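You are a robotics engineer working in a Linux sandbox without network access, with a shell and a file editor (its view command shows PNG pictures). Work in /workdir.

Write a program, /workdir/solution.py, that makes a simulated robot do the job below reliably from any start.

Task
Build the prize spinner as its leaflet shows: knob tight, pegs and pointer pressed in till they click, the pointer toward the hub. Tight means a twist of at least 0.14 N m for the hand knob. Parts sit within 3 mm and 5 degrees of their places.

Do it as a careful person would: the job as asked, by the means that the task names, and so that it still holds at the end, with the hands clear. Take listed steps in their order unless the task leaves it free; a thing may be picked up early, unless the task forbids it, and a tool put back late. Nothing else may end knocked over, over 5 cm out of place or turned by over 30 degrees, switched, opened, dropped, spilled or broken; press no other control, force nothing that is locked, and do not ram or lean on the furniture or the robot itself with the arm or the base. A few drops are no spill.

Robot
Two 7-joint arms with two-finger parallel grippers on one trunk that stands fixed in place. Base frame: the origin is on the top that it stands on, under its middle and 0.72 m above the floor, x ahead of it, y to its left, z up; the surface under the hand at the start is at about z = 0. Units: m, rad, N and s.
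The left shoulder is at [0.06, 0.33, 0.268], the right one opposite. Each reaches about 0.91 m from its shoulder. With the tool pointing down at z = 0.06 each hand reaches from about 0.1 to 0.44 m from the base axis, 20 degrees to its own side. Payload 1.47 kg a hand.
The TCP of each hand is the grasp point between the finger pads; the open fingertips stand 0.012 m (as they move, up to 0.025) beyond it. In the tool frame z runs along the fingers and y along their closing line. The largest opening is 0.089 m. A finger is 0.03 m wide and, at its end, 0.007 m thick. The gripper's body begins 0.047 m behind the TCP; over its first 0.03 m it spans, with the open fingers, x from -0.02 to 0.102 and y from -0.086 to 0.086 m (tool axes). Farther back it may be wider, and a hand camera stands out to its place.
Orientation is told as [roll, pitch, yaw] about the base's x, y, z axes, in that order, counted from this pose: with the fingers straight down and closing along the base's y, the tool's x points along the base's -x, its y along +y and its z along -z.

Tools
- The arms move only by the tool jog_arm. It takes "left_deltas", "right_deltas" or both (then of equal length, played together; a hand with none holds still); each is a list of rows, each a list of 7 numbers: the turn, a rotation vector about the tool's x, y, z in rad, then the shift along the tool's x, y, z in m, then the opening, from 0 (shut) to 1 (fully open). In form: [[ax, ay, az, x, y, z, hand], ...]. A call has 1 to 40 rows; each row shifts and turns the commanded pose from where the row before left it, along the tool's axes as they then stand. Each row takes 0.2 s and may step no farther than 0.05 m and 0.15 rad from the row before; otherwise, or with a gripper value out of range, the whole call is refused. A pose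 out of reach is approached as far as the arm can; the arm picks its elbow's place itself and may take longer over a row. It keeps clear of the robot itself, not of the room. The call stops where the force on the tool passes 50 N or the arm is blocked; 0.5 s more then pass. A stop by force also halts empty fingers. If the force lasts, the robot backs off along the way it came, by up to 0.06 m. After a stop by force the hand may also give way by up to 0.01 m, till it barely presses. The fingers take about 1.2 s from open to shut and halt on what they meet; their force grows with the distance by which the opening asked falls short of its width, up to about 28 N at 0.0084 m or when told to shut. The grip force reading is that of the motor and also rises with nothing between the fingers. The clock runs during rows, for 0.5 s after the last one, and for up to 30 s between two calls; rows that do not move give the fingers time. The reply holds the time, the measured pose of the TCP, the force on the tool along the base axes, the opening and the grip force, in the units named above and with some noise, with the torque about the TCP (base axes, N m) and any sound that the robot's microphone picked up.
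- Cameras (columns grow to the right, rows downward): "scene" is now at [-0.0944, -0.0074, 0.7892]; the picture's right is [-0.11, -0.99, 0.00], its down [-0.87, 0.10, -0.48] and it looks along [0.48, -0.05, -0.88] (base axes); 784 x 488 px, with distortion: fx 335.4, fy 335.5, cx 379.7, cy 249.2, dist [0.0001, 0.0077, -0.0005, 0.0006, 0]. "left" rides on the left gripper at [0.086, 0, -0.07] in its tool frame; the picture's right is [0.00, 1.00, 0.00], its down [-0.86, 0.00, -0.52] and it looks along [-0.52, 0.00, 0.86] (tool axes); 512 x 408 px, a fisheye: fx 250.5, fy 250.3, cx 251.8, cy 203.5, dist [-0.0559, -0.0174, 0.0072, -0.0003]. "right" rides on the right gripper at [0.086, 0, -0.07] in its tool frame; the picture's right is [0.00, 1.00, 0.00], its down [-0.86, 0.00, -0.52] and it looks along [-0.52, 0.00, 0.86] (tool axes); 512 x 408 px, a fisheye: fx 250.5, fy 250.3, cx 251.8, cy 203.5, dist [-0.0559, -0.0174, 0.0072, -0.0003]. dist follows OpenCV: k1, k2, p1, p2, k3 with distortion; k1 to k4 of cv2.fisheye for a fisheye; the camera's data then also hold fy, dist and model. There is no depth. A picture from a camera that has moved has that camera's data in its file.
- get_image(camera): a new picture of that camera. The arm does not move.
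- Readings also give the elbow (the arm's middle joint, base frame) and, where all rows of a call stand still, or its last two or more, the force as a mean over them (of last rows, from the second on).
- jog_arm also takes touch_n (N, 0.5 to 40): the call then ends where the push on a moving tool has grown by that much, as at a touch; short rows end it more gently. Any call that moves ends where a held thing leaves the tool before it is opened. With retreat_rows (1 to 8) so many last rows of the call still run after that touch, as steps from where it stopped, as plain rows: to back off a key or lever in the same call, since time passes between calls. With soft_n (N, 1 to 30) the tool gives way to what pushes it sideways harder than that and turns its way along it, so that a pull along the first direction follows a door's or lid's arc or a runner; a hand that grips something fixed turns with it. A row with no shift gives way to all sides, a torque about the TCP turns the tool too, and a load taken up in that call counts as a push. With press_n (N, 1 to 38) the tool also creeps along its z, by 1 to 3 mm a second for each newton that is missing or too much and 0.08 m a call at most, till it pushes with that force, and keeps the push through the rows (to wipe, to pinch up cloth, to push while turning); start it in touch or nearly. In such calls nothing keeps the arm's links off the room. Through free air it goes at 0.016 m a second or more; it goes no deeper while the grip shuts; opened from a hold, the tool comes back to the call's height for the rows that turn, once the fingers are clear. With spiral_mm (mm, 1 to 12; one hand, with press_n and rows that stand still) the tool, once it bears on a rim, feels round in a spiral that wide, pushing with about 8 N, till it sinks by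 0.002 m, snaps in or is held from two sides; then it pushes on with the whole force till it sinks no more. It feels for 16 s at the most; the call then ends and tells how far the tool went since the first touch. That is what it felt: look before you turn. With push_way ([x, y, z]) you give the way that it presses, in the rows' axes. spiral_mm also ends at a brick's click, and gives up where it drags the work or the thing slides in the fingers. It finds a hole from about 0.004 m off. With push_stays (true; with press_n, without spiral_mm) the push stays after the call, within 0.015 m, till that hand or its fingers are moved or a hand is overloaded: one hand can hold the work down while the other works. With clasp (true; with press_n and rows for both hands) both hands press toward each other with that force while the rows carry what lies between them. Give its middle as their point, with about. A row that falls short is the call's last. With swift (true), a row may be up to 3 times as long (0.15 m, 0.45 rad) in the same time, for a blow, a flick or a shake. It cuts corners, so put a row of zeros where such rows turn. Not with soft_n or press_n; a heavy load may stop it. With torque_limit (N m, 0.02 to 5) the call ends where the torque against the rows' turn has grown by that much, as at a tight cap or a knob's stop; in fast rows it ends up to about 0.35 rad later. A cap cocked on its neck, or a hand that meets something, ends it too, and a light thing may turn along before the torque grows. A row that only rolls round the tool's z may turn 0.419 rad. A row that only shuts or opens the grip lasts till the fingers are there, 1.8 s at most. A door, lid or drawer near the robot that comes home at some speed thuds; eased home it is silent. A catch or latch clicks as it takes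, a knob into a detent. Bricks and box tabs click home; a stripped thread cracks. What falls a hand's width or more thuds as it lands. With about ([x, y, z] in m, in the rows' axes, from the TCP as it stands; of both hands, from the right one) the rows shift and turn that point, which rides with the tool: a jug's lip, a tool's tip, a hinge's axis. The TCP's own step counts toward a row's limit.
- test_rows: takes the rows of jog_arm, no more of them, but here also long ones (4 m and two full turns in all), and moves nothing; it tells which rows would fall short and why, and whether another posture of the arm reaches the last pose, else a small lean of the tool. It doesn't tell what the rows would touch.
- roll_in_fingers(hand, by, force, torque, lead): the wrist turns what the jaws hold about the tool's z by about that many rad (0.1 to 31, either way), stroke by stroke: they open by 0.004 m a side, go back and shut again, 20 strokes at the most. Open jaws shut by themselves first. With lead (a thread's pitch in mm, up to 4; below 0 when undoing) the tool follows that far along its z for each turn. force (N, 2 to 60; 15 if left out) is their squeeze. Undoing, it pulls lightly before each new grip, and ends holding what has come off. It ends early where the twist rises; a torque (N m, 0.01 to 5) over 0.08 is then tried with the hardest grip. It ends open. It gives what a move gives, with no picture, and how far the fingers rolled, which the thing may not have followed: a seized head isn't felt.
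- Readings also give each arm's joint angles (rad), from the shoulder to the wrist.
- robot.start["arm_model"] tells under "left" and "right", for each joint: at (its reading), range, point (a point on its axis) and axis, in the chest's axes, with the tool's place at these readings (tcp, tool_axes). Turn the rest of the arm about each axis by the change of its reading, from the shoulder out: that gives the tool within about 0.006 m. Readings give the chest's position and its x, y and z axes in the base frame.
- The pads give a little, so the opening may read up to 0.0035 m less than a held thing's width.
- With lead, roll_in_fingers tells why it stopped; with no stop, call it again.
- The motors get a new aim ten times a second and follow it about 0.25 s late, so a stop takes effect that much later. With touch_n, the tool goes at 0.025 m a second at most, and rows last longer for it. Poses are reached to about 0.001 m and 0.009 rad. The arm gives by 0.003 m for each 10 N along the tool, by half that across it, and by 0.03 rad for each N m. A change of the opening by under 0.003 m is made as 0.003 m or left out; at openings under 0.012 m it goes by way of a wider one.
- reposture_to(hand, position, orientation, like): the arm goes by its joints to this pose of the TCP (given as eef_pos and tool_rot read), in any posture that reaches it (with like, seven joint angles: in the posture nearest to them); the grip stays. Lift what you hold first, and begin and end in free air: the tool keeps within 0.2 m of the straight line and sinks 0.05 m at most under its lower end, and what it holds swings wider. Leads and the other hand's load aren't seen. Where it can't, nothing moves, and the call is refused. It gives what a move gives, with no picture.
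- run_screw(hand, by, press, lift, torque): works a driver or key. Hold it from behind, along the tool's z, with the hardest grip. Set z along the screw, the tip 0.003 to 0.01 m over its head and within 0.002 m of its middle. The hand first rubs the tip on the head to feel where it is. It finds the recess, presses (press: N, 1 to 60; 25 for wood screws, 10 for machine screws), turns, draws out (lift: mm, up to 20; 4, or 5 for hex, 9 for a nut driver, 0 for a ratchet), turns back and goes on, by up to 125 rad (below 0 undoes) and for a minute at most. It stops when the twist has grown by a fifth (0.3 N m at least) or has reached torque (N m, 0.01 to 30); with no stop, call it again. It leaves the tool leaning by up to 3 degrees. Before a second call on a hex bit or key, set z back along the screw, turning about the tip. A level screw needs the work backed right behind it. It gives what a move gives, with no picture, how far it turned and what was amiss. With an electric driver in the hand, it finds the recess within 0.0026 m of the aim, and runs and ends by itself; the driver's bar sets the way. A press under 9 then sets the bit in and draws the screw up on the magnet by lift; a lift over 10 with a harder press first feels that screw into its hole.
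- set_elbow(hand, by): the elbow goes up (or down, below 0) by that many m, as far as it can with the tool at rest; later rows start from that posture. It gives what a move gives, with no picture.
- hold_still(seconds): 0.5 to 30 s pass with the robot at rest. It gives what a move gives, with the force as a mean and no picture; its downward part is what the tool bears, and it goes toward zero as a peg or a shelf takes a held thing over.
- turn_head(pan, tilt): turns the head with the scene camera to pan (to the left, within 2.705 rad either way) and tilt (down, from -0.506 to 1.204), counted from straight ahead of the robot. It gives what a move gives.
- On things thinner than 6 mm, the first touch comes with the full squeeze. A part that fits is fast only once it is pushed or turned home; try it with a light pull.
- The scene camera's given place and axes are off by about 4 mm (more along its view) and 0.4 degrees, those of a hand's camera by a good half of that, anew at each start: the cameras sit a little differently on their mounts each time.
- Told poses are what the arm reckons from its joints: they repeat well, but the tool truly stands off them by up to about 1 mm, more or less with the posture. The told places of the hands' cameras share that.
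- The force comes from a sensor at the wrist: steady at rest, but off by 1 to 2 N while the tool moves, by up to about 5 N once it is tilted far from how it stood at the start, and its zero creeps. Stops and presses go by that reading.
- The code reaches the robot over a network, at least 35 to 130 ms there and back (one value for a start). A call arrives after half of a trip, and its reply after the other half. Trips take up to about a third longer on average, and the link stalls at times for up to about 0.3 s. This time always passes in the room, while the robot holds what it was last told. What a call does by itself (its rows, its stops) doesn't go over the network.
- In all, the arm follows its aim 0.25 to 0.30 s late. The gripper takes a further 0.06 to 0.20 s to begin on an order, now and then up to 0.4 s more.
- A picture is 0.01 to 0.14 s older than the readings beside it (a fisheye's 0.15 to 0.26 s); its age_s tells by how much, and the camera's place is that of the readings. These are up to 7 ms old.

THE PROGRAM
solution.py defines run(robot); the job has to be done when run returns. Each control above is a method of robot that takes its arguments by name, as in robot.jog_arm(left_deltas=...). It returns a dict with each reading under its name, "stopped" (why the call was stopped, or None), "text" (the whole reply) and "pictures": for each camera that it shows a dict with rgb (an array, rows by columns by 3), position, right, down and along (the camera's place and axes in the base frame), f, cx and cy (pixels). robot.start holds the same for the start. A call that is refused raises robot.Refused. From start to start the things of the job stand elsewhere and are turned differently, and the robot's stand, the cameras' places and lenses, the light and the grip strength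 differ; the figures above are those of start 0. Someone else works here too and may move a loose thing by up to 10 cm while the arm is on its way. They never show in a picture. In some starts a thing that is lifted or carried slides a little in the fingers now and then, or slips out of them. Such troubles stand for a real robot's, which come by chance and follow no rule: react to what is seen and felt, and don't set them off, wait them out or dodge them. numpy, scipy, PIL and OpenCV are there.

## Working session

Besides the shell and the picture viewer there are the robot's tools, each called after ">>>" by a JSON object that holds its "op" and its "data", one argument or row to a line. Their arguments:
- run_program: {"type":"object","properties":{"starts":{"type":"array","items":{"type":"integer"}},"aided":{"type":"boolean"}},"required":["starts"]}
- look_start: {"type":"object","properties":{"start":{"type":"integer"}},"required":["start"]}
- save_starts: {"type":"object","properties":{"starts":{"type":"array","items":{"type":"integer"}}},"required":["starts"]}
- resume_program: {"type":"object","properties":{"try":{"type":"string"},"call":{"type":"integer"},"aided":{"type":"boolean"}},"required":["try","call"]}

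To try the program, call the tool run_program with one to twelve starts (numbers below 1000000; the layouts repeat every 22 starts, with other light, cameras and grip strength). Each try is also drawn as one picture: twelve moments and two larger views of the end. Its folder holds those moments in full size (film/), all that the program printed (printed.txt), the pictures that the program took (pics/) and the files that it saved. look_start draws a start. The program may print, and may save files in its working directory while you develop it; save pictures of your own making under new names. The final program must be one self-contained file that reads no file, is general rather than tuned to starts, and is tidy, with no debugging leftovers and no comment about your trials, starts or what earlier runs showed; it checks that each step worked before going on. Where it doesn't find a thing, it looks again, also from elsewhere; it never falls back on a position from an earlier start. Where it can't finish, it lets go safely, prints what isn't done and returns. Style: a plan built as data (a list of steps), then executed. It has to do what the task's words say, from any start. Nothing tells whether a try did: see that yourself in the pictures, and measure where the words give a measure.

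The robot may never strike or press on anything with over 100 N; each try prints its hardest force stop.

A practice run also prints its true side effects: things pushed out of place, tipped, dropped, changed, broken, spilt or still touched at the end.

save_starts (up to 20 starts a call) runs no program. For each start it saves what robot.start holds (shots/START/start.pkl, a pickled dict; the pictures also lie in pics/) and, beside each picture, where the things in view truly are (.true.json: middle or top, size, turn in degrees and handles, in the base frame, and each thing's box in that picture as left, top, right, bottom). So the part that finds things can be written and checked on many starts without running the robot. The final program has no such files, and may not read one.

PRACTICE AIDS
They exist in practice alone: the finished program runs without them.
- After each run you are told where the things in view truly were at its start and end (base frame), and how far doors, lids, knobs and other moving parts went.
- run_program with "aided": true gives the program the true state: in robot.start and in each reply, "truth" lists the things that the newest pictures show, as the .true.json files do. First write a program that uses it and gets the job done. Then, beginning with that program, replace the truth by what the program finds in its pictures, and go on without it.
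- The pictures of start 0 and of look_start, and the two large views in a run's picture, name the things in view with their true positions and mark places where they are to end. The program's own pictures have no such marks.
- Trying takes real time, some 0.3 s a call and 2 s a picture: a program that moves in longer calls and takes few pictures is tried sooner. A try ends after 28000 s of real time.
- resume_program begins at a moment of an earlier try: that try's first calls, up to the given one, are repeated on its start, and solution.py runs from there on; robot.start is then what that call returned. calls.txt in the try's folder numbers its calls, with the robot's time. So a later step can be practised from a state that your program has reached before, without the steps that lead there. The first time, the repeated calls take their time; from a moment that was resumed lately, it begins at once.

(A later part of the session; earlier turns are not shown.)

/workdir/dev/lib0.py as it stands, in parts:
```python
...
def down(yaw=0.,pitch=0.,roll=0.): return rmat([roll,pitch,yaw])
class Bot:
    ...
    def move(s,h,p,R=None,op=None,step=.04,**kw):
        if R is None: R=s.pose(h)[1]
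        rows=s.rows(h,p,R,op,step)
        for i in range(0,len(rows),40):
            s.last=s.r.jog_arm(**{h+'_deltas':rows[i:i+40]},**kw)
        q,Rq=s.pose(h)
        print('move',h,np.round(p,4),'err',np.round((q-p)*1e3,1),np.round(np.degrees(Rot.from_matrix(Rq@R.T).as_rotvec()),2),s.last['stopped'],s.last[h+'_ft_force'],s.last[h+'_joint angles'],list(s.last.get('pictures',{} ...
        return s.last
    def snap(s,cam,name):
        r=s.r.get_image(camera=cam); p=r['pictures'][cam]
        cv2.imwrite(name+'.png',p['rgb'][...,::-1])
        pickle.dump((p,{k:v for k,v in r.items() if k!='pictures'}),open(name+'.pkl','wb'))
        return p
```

View /workdir/v/a.png

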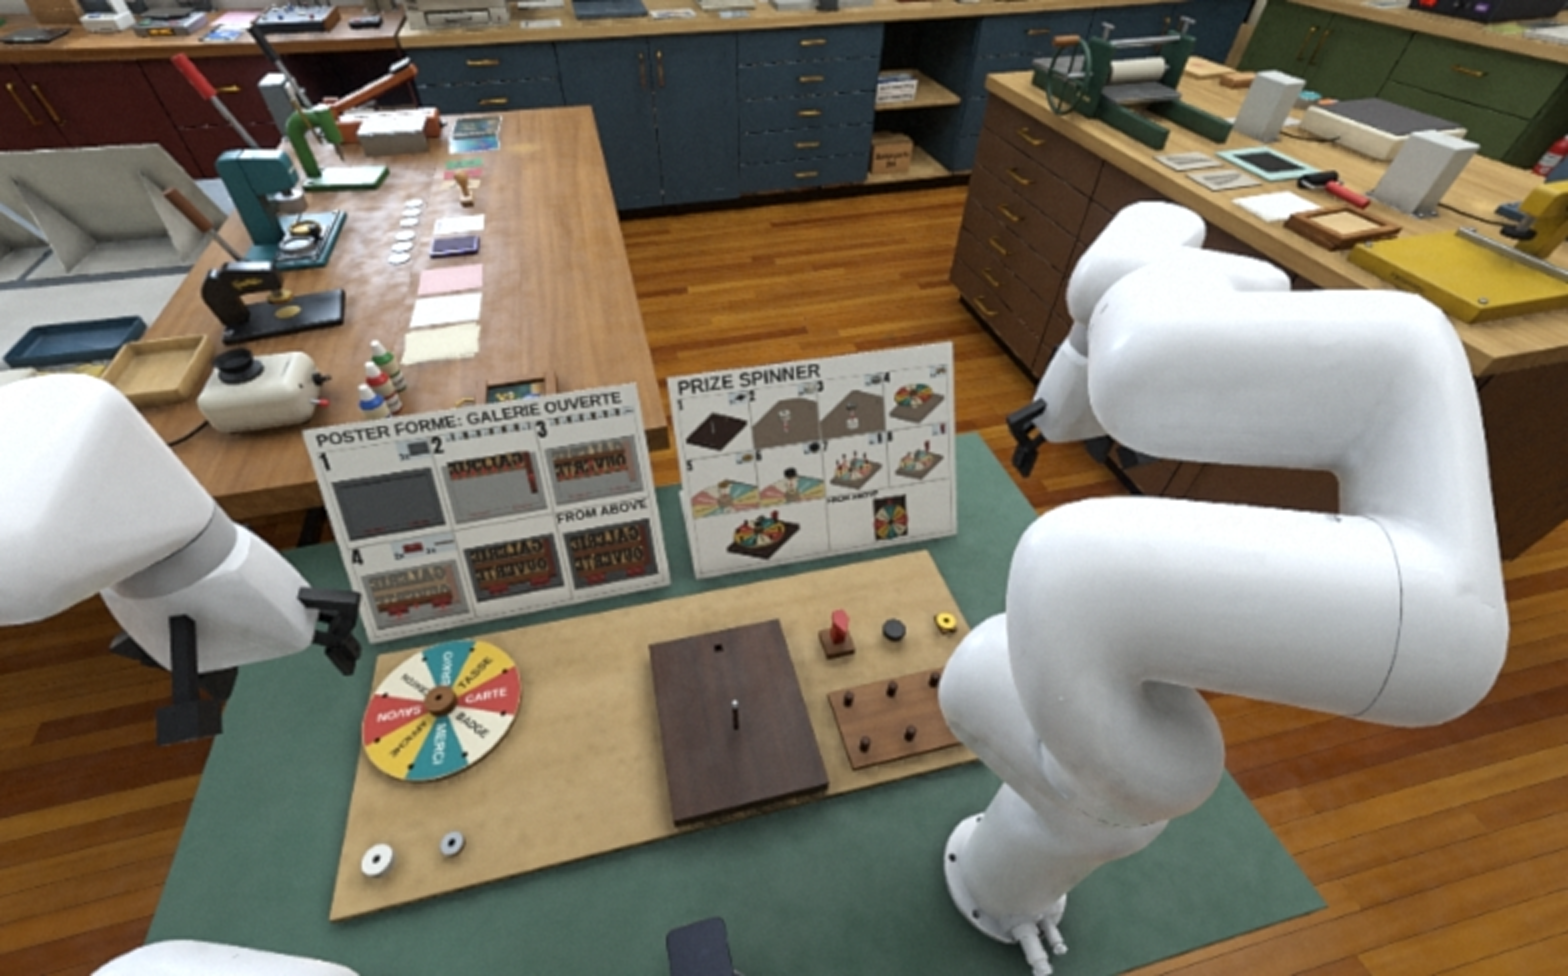

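View /workdir/v/b.png

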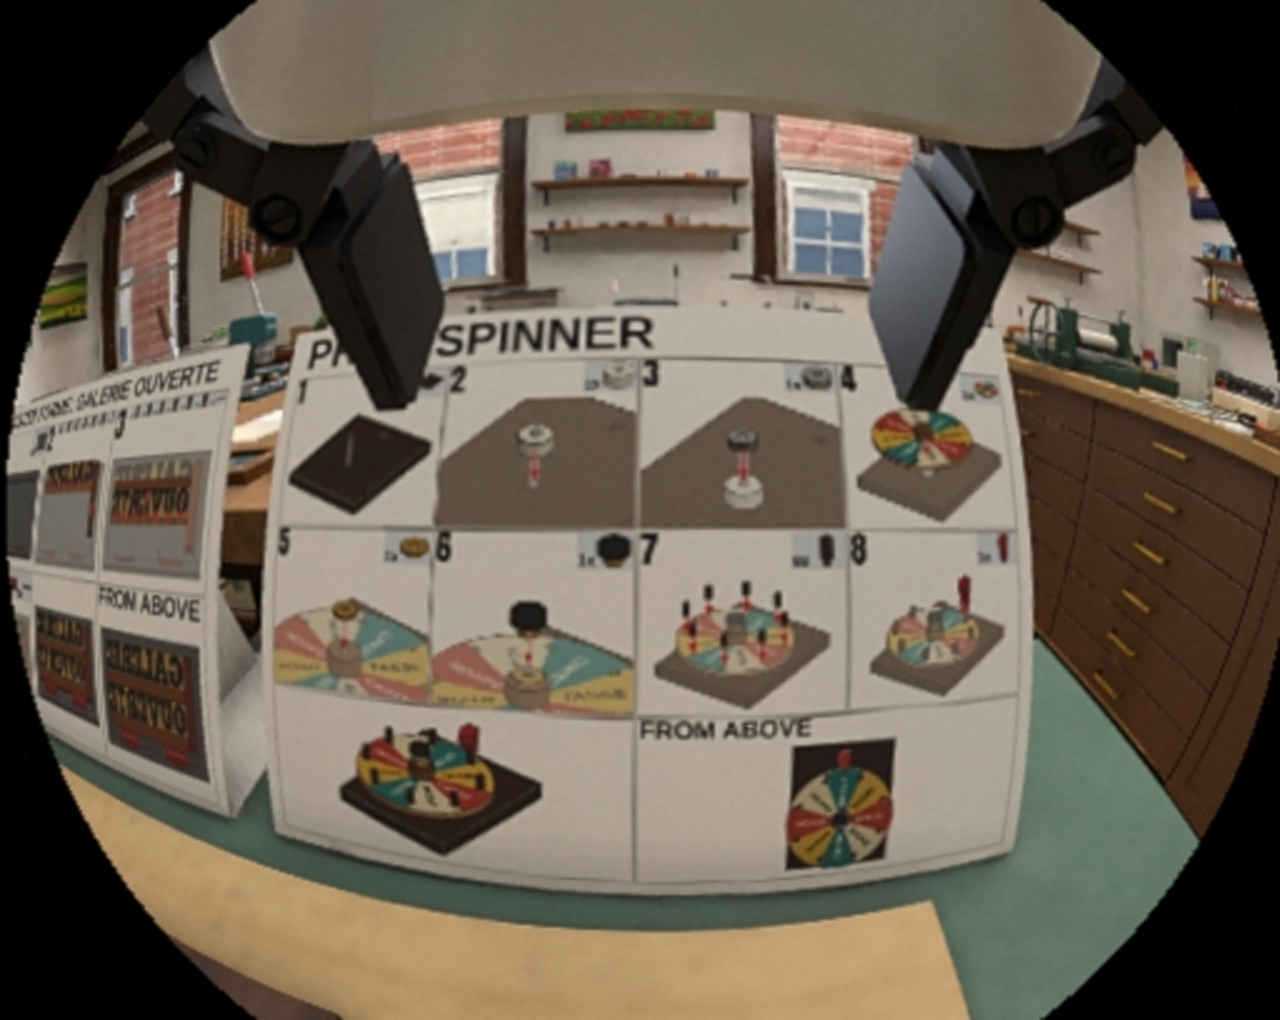

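View /workdir/v/c.png

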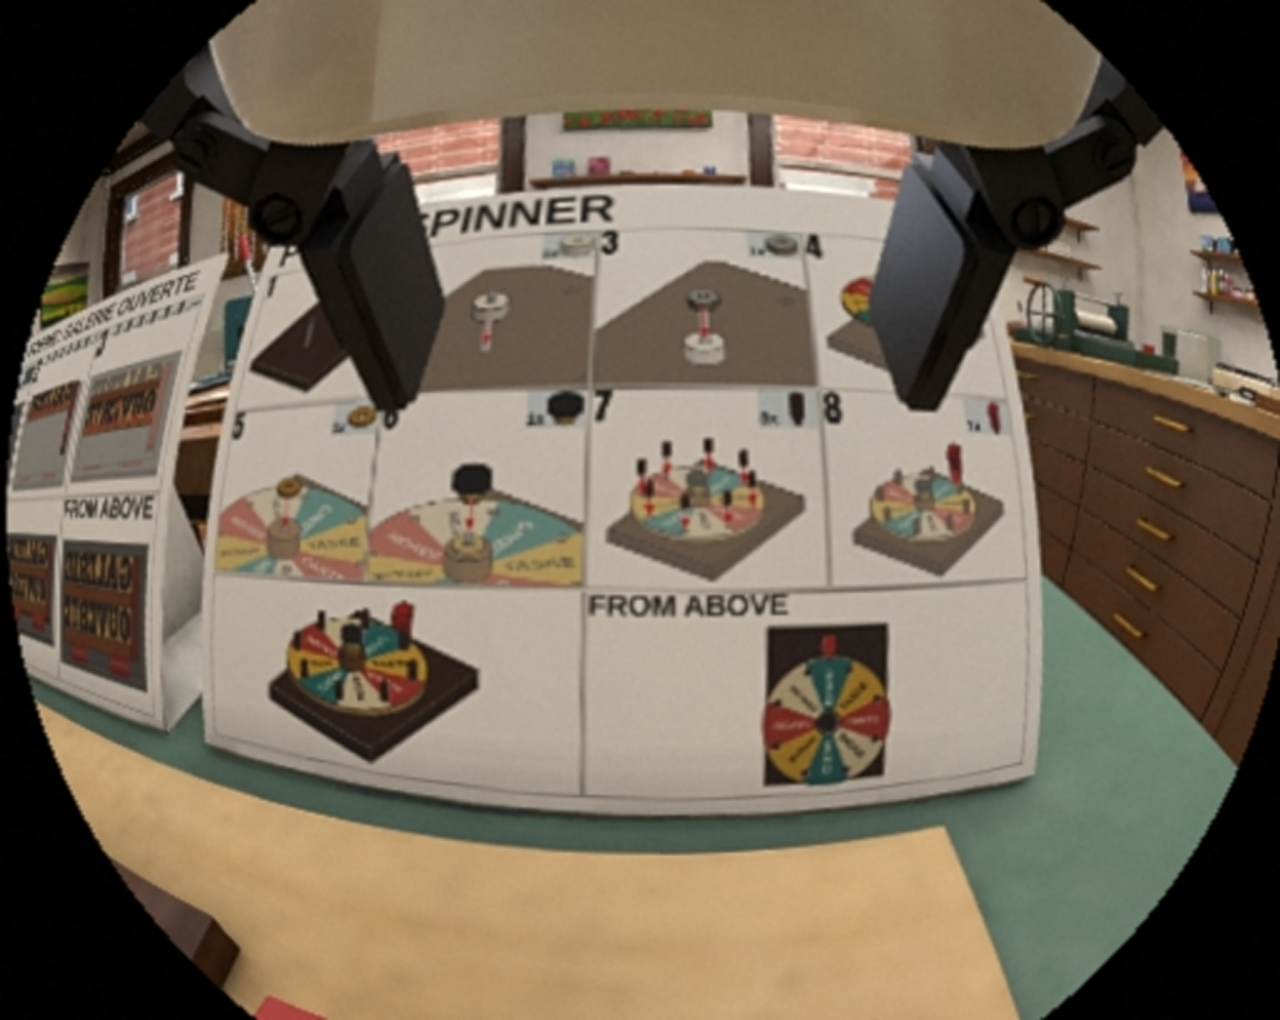

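```bash
cd /workdir; cat dev/lib0.py > solution.py; cat >> solution.py <<'E'
def run(robot):
    b=Bot(robot)
    def view(h,name,target,dist,yaw=0.,pitch=0.):
        R=down(yaw,pitch)
        along=R@np.array([-0.5182,0,0.8553])
        cam=np.array(target)-along*dist
        p=cam-R@np.array([0.086,0,-0.07])
        b.move(h,p,R); b.snap(h,name)
    b.move('left',[0.30,0.30,0.25],down(0))
    def over(h,name,p,yaw=0.,pitch=0.):
        b.move(h,p,down(yaw,pitch)); b.snap(h,name)
    over('left','collar_a',[0.26,0.322,0.05])
    over('left','collar_b',[0.233,0.322,0.035])
    over('left','collar_c',[0.26,0.285,0.05],0,-0.5)
    over('left','bear_a',[0.26,0.247,0.05])
    over('left','bear_b',[0.232,0.247,0.035])
    b.move('left',[0.26,0.268,0.08],down(0))
    over('left','wheel_a',[0.405,0.268,0.07])
    over('left','wheel_b',[0.48,0.268,0.13])
    over('left','wheel_c',[0.33,0.268,0.06],0,-0.5)
    b.move('left',[0.30,0.30,0.25],down(0))
    b.move('right',[0.38,-0.40,0.15],down(0))
    over('right','washer_a',[0.366,-0.402,0.05])
    over('right','washer_b',[0.40,-0.402,0.05])
    b.move('right',[0.38,-0.33,0.10],down(0))
    over('right','knob_a',[0.367,-0.345,0.07])
    b.move('right',[0.38,-0.33,0.11],down(0))
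    over('right','pointer_a',[0.366,-0.244,0.11])
    over('right','pointer_b',[0.44,-0.244,0.11])
    over('right','pointer_c',[0.366,-0.244,0.11],1.57)
    over('right','pointer_d',[0.366,-0.28,0.11],1.57,-0.5)
    over('right','pointer_e',[0.366,-0.244,0.11],-1.57)
    over('right','pegs_a',[0.30,-0.315,0.12],0)
    over('right','pegs_b',[0.282,-0.344,0.07],0)
    over('right','pegs_c',[0.24,-0.344,0.07],0,-0.4)
    b.move('right',[0.30,-0.3,0.15],down(0))
    over('right','axle_a',[0.30,-0.084,0.13],0)
    over('right','axle_b',[0.38,-0.084,0.13],0)
    over('right','axle_c',[0.28,-0.084,0.13],0,-0.5)
    b.move('right',[0.46,-0.084,0.15],down(0))
    over('right','hole_a',[0.44,-0.084,0.085],0)
E
```

```text
(no output)
```

>>> {"op": "run_program", "data": {
  "starts": [0],
  "aided": true
}}

```text
start 0: the program ran to its end; ended at 50 s after 54 calls; force stops 0; side effects: none; picture: runs/005_start0/film.png
truly, at the start (base frame, m): spinner plinth middle [0.304, -0.084, 0.055], turned -91.0 degrees; axle collar middle [0.233, 0.322, 0.019], turned -91.0 degrees; thrust bearing middle [0.232, 0.247, 0.017], turned -91.0 degrees; thick washer middle [0.366, -0.402, 0.022], turned -91.0 degrees; painted wheel middle [0.405, 0.268, 0.026], turned -91.0 degrees; wheel peg middle [0.222, -0.228, 0.029], turned -1.0 degrees; wheel peg middle [0.222, -0.286, 0.029], turned -1.0 degrees; wheel peg middle [0.221, -0.344, 0.029], turned -1.0 degrees; wheel peg middle [0.221, -0.402, 0.029], turned -1.0 degrees; wheel peg middle [0.282, -0.228, 0.029], turned -1.0 degrees; wheel peg middle [0.282, -0.286, 0.029], turned -1.0 degrees; wheel peg middle [0.281, -0.344, 0.029], turned -1.0 degrees; wheel peg middle [0.281, -0.402, 0.029],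 turned -1.0 degrees; hand knob middle [0.367, -0.324, 0.023], turned -1.0 degrees; wheel pointer middle [0.366, -0.244, 0.046], turned -91.0 degrees; spinner board middle [0.344, -0.034, 0.013], turned -91.0 degrees
truly, at the end (base frame, m): spinner plinth middle [0.304, -0.084, 0.055], turned -91.0 degrees; axle collar middle [0.233, 0.322, 0.019], turned -91.0 degrees; thrust bearing middle [0.232, 0.247, 0.017], turned -91.0 degrees; thick washer middle [0.366, -0.402, 0.022], turned -91.0 degrees; painted wheel middle [0.405, 0.268, 0.026], turned -91.0 degrees; wheel peg middle [0.222, -0.228, 0.029], turned -1.0 degrees; wheel peg middle [0.222, -0.286, 0.029], turned -1.0 degrees; wheel peg middle [0.221, -0.344, 0.029], turned -1.0 degrees; wheel peg middle [0.221, -0.402, 0.029], turned -1.0 degrees; wheel peg middle [0.282, -0.228, 0.029], turned -1.0 degrees; wheel peg middle [0.282, -0.286, 0.029], turned -1.0 degrees; wheel peg middle [0.281, -0.344, 0.029], turned -1.0 degrees; wheel peg middle [0.281, -0.402, 0.029], turned -1.0 degrees; hand knob middle [0.367, -0.324, 0.023], turned -1.0 degrees; wheel pointer middle [0.366, -0.244, 0.046], turned -91.0 degrees; spinner board middle [0.344, -0.034, 0.013], turned -91.0 degrees
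11 -0.11  0.11] None [0.2, -0.4, -0.2] [-0.852, -0.436, 0.906, 2.728, 0.501, 0.757, 2.768] []
move right [ 0.367 -0.345  0.07 ] err [0.7 0.  0.8] [0.   0.   0.11] None [0.8, 0.1, 0.1] [-0.89, -0.356, 0.925, 2.789, 0.492, 0.632, 2.735] []
move right [ 0.38 -0.33  0.11] err [ 0.1 -0.3 -0.1] [-0.11 -0.11  0.11] None [0.3, 0.0, 0.3] [-0.84, -0.466, 0.878, 2.712, 0.499, 0.803, 2.761] []
move right [ 0.366 -0.244  0.11 ] err [-0.1  0.5  0.5] [ 0.17  0.34 -0.17] None [0.4, -0.1, 0.0] [-0.679, -0.541, 0.988, 2.704, 0.611, 0.862, 2.951] []
move right [ 0.44  -0.244  0.11 ] err [ 0.5 -0.6  0.2] [ 0.17 -0.   -0.17] None [-0.3, -0.2, 0.6] [-1.196, -0.422, 1.407, 2.468, 0.581, 0.836, 2.925] []
move right [ 0.366 -0.244  0.11 ] err [ 0.2 -0.5 -0.7] [-0.   -0.11  0.06] None [-0.2, -0.1, 0.2] [-0.539, -0.463, 0.85, 2.721, 0.489, 0.799, 1.473] []
move right [ 0.366 -0.28   0.11 ] err [0.2 0.1 0.9] [-0.06 -0.    0.23] None [-0.7, -0.6, -0.1] [-0.525, -0.302, 0.401, 2.723, 0.782, 0.949, 0.873] []
move right [ 0.366 -0.244  0.11 ] err [-0.4 -0.8 -0.5] [ 0.23  0.23 -0.06] None [0.2, -0.2, 0.1] [-0.127, -0.347, 0.417, 2.737, 0.211, 0.738, -1.463] []
move right [ 0.3   -0.315  0.12 ] err [-0.5  0.4  0. ] [-0.   -0.11 -0.11] None [0.1, -0.2, 0.3] [0.14, -0.707, -0.087, 2.965, -0.075, 0.88, -3.019] []
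move right [ 0.282 -0.344  0.07 ] err [0.4 0.8 0.6] [ 0.    0.   -0.23] None [0.0, 0.0, 0.4] [0.183, -0.641, -0.347, 3.081, -0.321, 0.698, -2.988] []
move right [ 0.24  -0.344  0.07 ] err [33.3  0.  -0.2] [-0.08 17.82 -0.2 ] None [1.0, 0.3, 0.3] [0.3, -0.862, -0.639, 3.163, -0.693, 0.763, -2.793] []
move right [ 0.3  -0.3   0.15] err [0.2 1.2 0.3] [-0.17 -0.    0.23] None [0.7, 0.2, 0.8] [0.593, -0.838, -0.473, 2.885, -0.4, 1.072, -2.683] []
move right [ 0.3   -0.084  0.13 ] err [ 0.4 -1.7  0.1] [0.   0.17 0.  ] None [0.1, -0.4, -0.1] [0.998, -0.283, -0.208, 2.632, -0.079, 0.791, -2.288] []
move right [ 0.38  -0.084  0.13 ] err [-0.7  0.9  0. ] [-0.    0.06  0.11] None [0.5, -0.1, 0.5] [0.953, -0.077, -0.295, 2.428, -0.03, 0.789, -2.463] []
move right [ 0.28  -0.084  0.13 ] err [ 0.4 -0.2 -0.2] [-0.   -0.06 -0.23] None [-0.3, -0.2, 0.4] [0.852, -0.476, 0.164, 2.89, -0.696, 0.553, -1.56] []
move right [ 0.46  -0.084  0.15 ] err [ 0.8  0.3 -0.4] [-0.11  0.11  0.  ] None [0.8, 0.1, 0.1] [0.869, 0.105, -0.325, 2.159, 0.042, 0.885, -2.621] []
move right [ 0.44  -0.084  0.085] err [0.1 0.3 0.4] [ 0.   -0.06  0.  ] None [-0.1, -0.5, 0.5] [0.864, 0.173, -0.29, 2.29, 0.077, 0.686, -2.621] []
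```

```bash
cd /workdir; cat runs/005_start0/printed.txt | cut -c1-220; cat > dev/mont.py <<'E'
import sys,cv2,numpy as np
# mont.py out cols scale files...
out=sys.argv[1];c=int(sys.argv[2]);s=float(sys.argv[3]);ims=[]
for f in sys.argv[4:]:
    im=cv2.imread(f); im=cv2.resize(im,None,fx=s,fy=s,interpolation=cv2.INTER_CUBIC)
    cv2.putText(im,f.split('/')[-1][:-4],(4,16),0,.55,(0,255,255),1); ims.append(im)
H=max(i.shape[0] for i in ims);W=max(i.shape[1] for i in ims)
r=-(-len(ims)//c);M=np.zeros((r*H,c*W,3),np.uint8)
for k,i in enumerate(ims): M[k//c*H:k//c*H+i.shape[0],k%c*W:k%c*W+i.shape[1]]=i
cv2.imwrite(out,M)
E
cd runs/005_start0; python3 ../../dev/mont.py ../../v/a.png 2 1.6 collar_a.png collar_b.png collar_c.png bear_b.png;  python3 ../../dev/mont.py ../../v/b.png 2 1.6 wheel_a.png wheel_b.png wheel_c.png washer_a.png
```

```text
move left [0.3  0.3  0.25] err [-0.2 -0.2 -0.2] [-0.11  0.    0.  ] None [-0.2, 0.2, -0.2] [0.351, -0.866, -0.173, 2.655, -0.131, 1.346, -2.873] []
move left [0.26  0.322 0.05 ] err [-0.1 -0.1 -0.2] [-0.11  0.11  0.  ] None [-0.2, 0.3, 0.2] [0.354, -0.689, -0.536, 3.159, -0.545, 0.677, -2.775] []
move left [0.233 0.322 0.035] err [18.3  0.1 10.1] [-0.11  0.    0.  ] None [-0.2, 0.1, 0.1] [0.559, -0.834, -0.887, 3.159, -0.899, 0.822, -2.564] []
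move left [0.26  0.285 0.05 ] err [-8.7 37.2 -4.9] [ 0.   28.65  0.  ] None [0.0, 0.2, 0.2] [0.559, -0.834, -0.887, 3.159, -0.899, 0.822, -2.564] []
move left [0.26  0.247 0.05 ] err [-0.2 -0.1  0.3] [0.17 0.   0.  ] None [-0.4, 0.2, 0.2] [0.911, -0.648, -0.757, 3.087, -0.716, 0.689, -2.285] []
move left [0.232 0.247 0.035] err [ 0.2  0.1 -0.1] [-0.11 -0.11 -0.  ] None [-0.3, -0.1, 0.2] [1.141, -0.935, -1.159, 3.135, -1.155, 0.937, -2.007] []
move left [0.26  0.268 0.08 ] err [-0.8 -0.6 -0.2] [-0.11 -0.11 -0.  ] None [-0.2, 0.0, -0.3] [1.063, -1.1, -1.009, 3.047, -0.97, 1.15, -2.166] []
move left [0.405 0.268 0.07 ] err [ 0.6  1.3 -0.3] [ 0.11  0.23 -0.  ] None [-0.5, 0.3, -0.4] [1.618, -0.764, -1.491, 2.581, -1.009, 0.953, -2.234] []
move left [0.48  0.268 0.13 ] err [-0.5 -0.7 -0.9] [0.   0.11 0.  ] None [-0.1, 0.7, -0.3] [1.78, -0.752, -1.503, 2.292, -0.864, 1.108, -2.356] []
move left [0.33  0.268 0.06 ] err [-0.2 -0.3 -0.1] [ 0.2  -0.46 -0.06] None [-0.7, 0.1, 0.0] [0.99, -0.841, -1.203, 3.122, -1.888, 0.67, -1.658] []
move left [0.3  0.3  0.25] err [0.7 0.3 0.1] [-0.11  0.   -0.17] None [-0.6, 0.0, -0.3] [1.093, -1.134, -0.646, 2.606, -0.576, 1.576, -2.365] []
move right [ 0.38 -0.4   0.15] err [-0.5  0.5  0.5] [-0.06  0.11  0.  ] None [0.0, -0.2, 0.5] [-0.932, -0.494, 0.709, 2.639, 0.393, 0.93, 2.613] []
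move right [ 0.366 -0.402  0.05 ] err [ 1.1  0.  -0.8] [ 0.11  0.23 -0.  ] None [0.3, -0.4, 0.7] [-1.031, -0.188, 0.86, 2.787, 0.302, 0.501, 2.693] []
move right [ 0.4   -0.402  0.05 ] err [-0.1 -0.4  1.3] [ 0.   -0.29  0.  ] None [0.4, 0.0, 0.1] [-1.112, -0.068, 0.92, 2.69, 0.117, 0.49, 2.847] []
move right [ 0.38 -0.33  0.1 ] err [-1.   0.5 -0.9] [-0.11 -0.11  0.11] None [0.2, -0.4, -0.2] [-0.852, -0.436, 0.906, 2.728, 0.501, 0.757, 2.768] []
move right [ 0.367 -0.345  0.07 ] err [0.7 0.  0.8] [0.   0.   0.11] None [0.8, 0.1, 0.1] [-0.89, -0.356, 0.925, 2.789, 0.492, 0.632, 2.735] []
move right [ 0.38 -0.33  0.11] err [ 0.1 -0.3 -0.1] [-0.11 -0.11  0.11] None [0.3, 0.0, 0.3] [-0.84, -0.466, 0.878, 2.712, 0.499, 0.803, 2.761] []
move right [ 0.366 -0.244  0.11 ] err [-0.1  0.5  0.5] [ 0.17  0.34 -0.17] None [0.4, -0.1, 0.0] [-0.679, -0.541, 0.988, 2.704, 0.611, 0.862, 2.951] []
move right [ 0.44  -0.244  0.11 ] err [ 0.5 -0.6  0.2] [ 0.17 -0.   -0.17] None [-0.3, -0.2, 0.6] [-1.196, -0.422, 1.407, 2.468, 0.581, 0.836, 2.925] []
move right [ 0.366 -0.244  0.11 ] err [ 0.2 -0.5 -0.7] [-0.   -0.11  0.06] None [-0.2, -0.1, 0.2] [-0.539, -0.463, 0.85, 2.721, 0.489, 0.799, 1.473] []
move right [ 0.366 -0.28   0.11 ] err [0.2 0.1 0.9] [-0.06 -0.    0.23] None [-0.7, -0.6, -0.1] [-0.525, -0.302, 0.401, 2.723, 0.782, 0.949, 0.873] []
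move right [ 0.366 -0.244  0.11 ] err [-0.4 -0.8 -0.5] [ 0.23  0.23 -0.06] None [0.2, -0.2, 0.1] [-0.127, -0.347, 0.417, 2.737, 0.211, 0.738, -1.463] []
move right [ 0.3   -0.315  0.12 ] err [-0.5  0.4  0. ] [-0.   -0.11 -0.11] None [0.1, -0.2, 0.3] [0.14, -0.707, -0.087, 2.965, -0.075, 0.88, -3.019] []
move right [ 0.282 -0.344  0.07 ] err [0.4 0.8 0.6] [ 0.    0.   -0.23] None [0.0, 0.0, 0.4] [0.183, -0.641, -0.347, 3.081, -0.321, 0.698, -2.988] []
move right [ 0.24  -0.344  0.07 ] err [33.3  0.  -0.2] [-0.08 17.82 -0.2 ] None [1.0, 0.3, 0.3] [0.3, -0.862, -0.639, 3.163, -0.693, 0.763, -2.793] []
move right [ 0.3  -0.3   0.15] err [0.2 1.2 0.3] [-0.17 -0.    0.23] None [0.7, 0.2, 0.8] [0.593, -0.838, -0.473, 2.885, -0.4, 1.072, -2.683] []
move right [ 0.3   -0.084  0.13 ] err [ 0.4 -1.7  0.1] [0.   0.17 0.  ] None [0.1, -0.4, -0.1] [0.998, -0.283, -0.208, 2.632, -0.079, 0.791, -2.288] []
move right [ 0.38  -0.084  0.13 ] err [-0.7  0.9  0. ] [-0.    0.06  0.11] None [0.5, -0.1, 0.5] [0.953, -0.077, -0.295, 2.428, -0.03, 0.789, -2.463] []
move right [ 0.28  -0.084  0.13 ] err [ 0.4 -0.2 -0.2] [-0.   -0.06 -0.23] None [-0.3, -0.2, 0.4] [0.852, -0.476, 0.164, 2.89, -0.696, 0.553, -1.56] []
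move right [ 0.46  -0.084  0.15 ] err [ 0.8  0.3 -0.4] [-0.11  0.11  0.  ] None [0.8, 0.1, 0.1] [0.869, 0.105, -0.325, 2.159, 0.042, 0.885, -2.621] []
move right [ 0.44  -0.084  0.085] err [0.1 0.3 0.4] [ 0.   -0.06  0.  ] None [-0.1, -0.5, 0.5] [0.864, 0.173, -0.29, 2.29, 0.077, 0.686, -2.621] []
```

View /workdir/v/a.png

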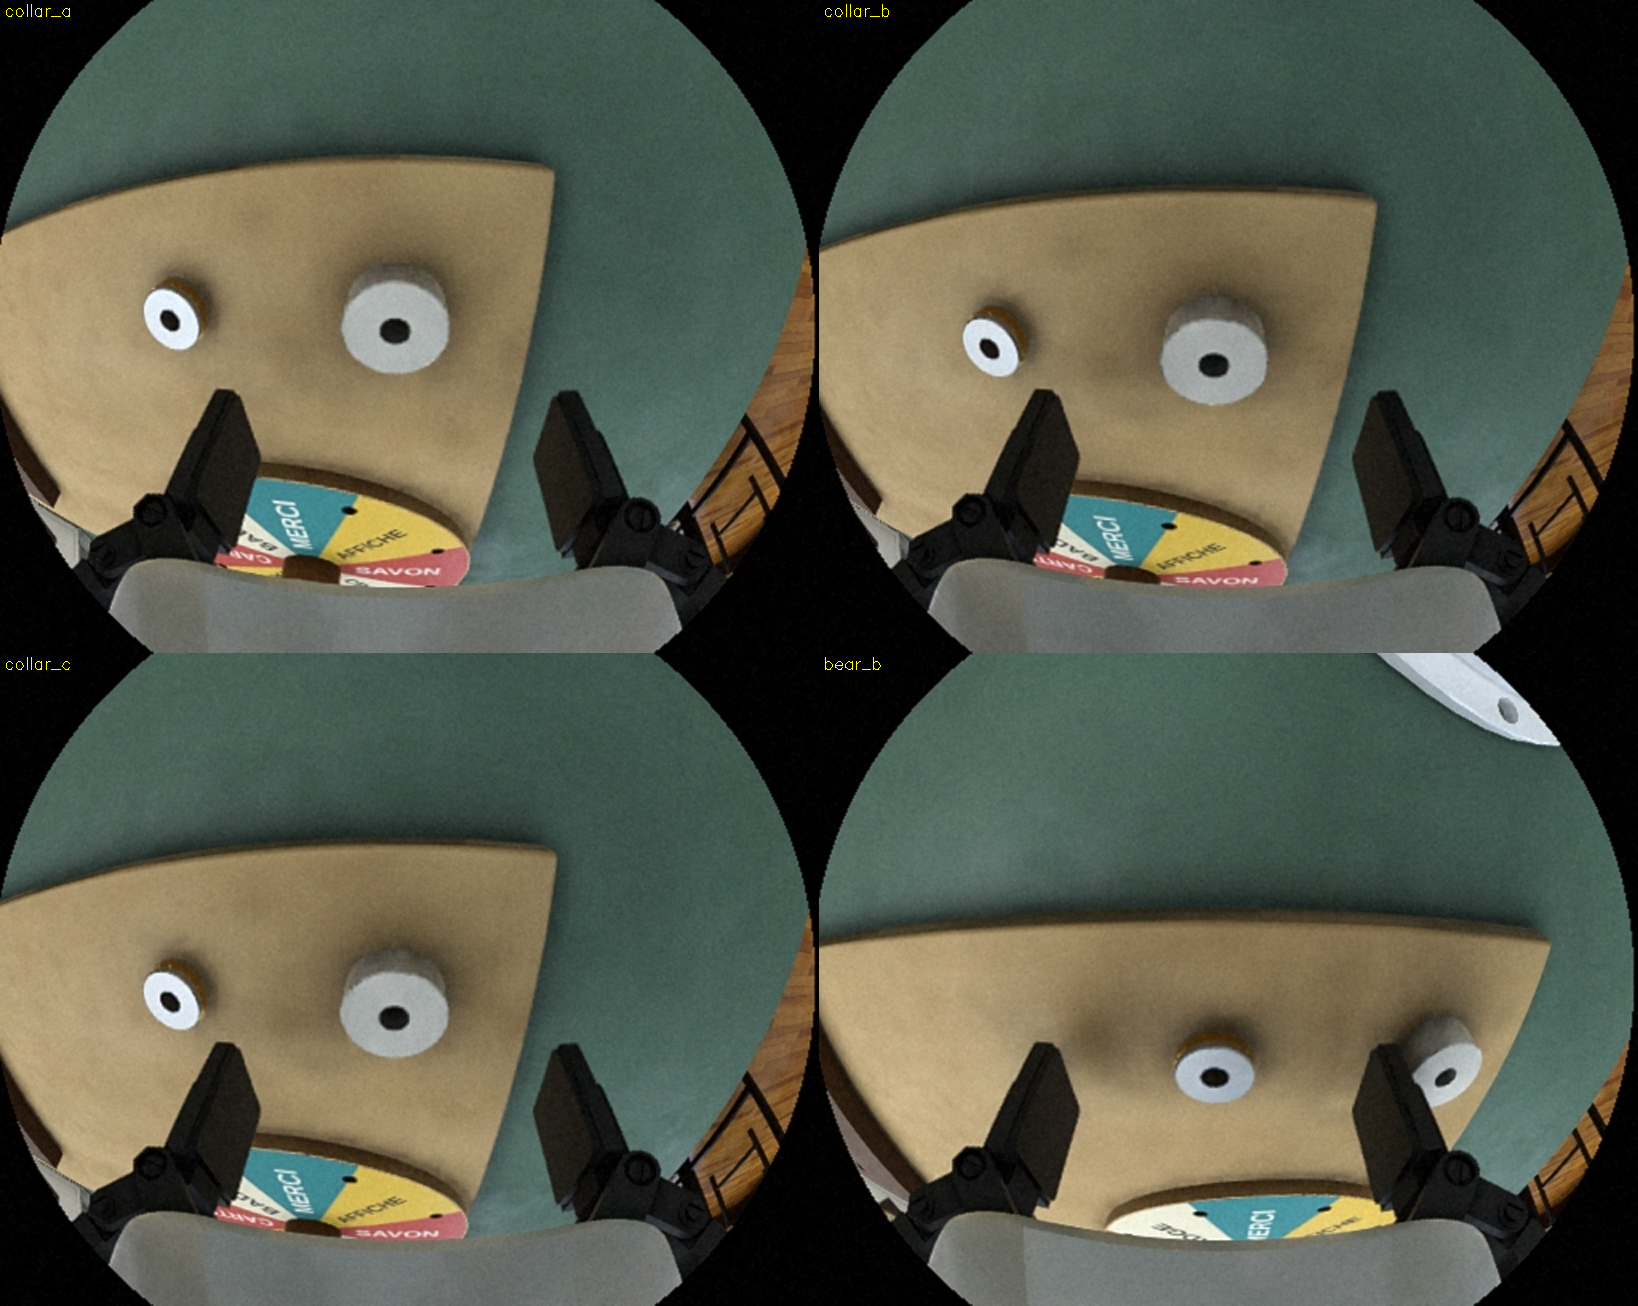

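View /workdir/v/b.png

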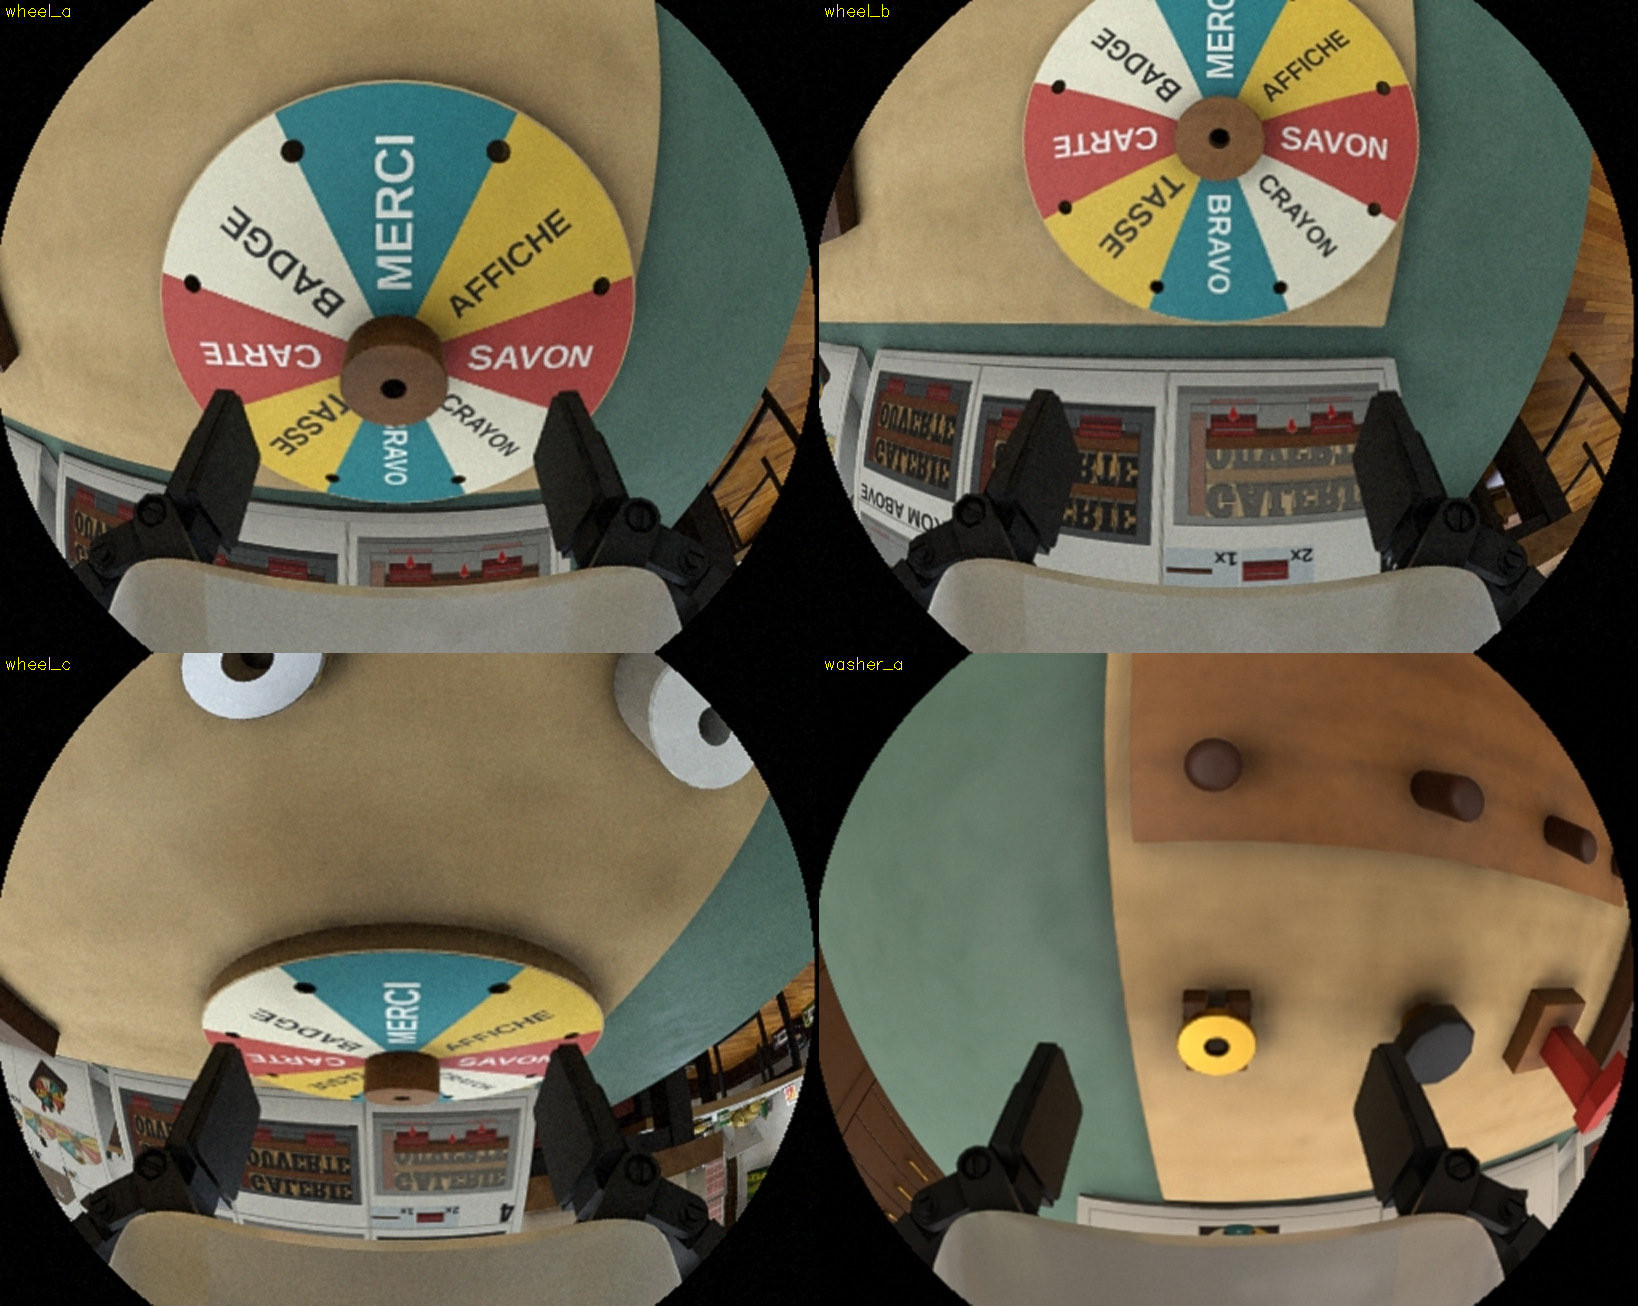

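```bash
cd /workdir/runs/005_start0; python3 ../../dev/mont.py ../../v/a.png 2 1.6 knob_a.png pointer_a.png pointer_c.png pointer_d.png;  python3 ../../dev/mont.py ../../v/b.png 2 1.6 pegs_a.png pegs_b.png axle_a.png axle_b.png; python3 ../../dev/mont.py ../../v/c.png 2 1.6 axle_c.png hole_a.png pointer_b.png pointer_e.png
```

```text
(no output)
```

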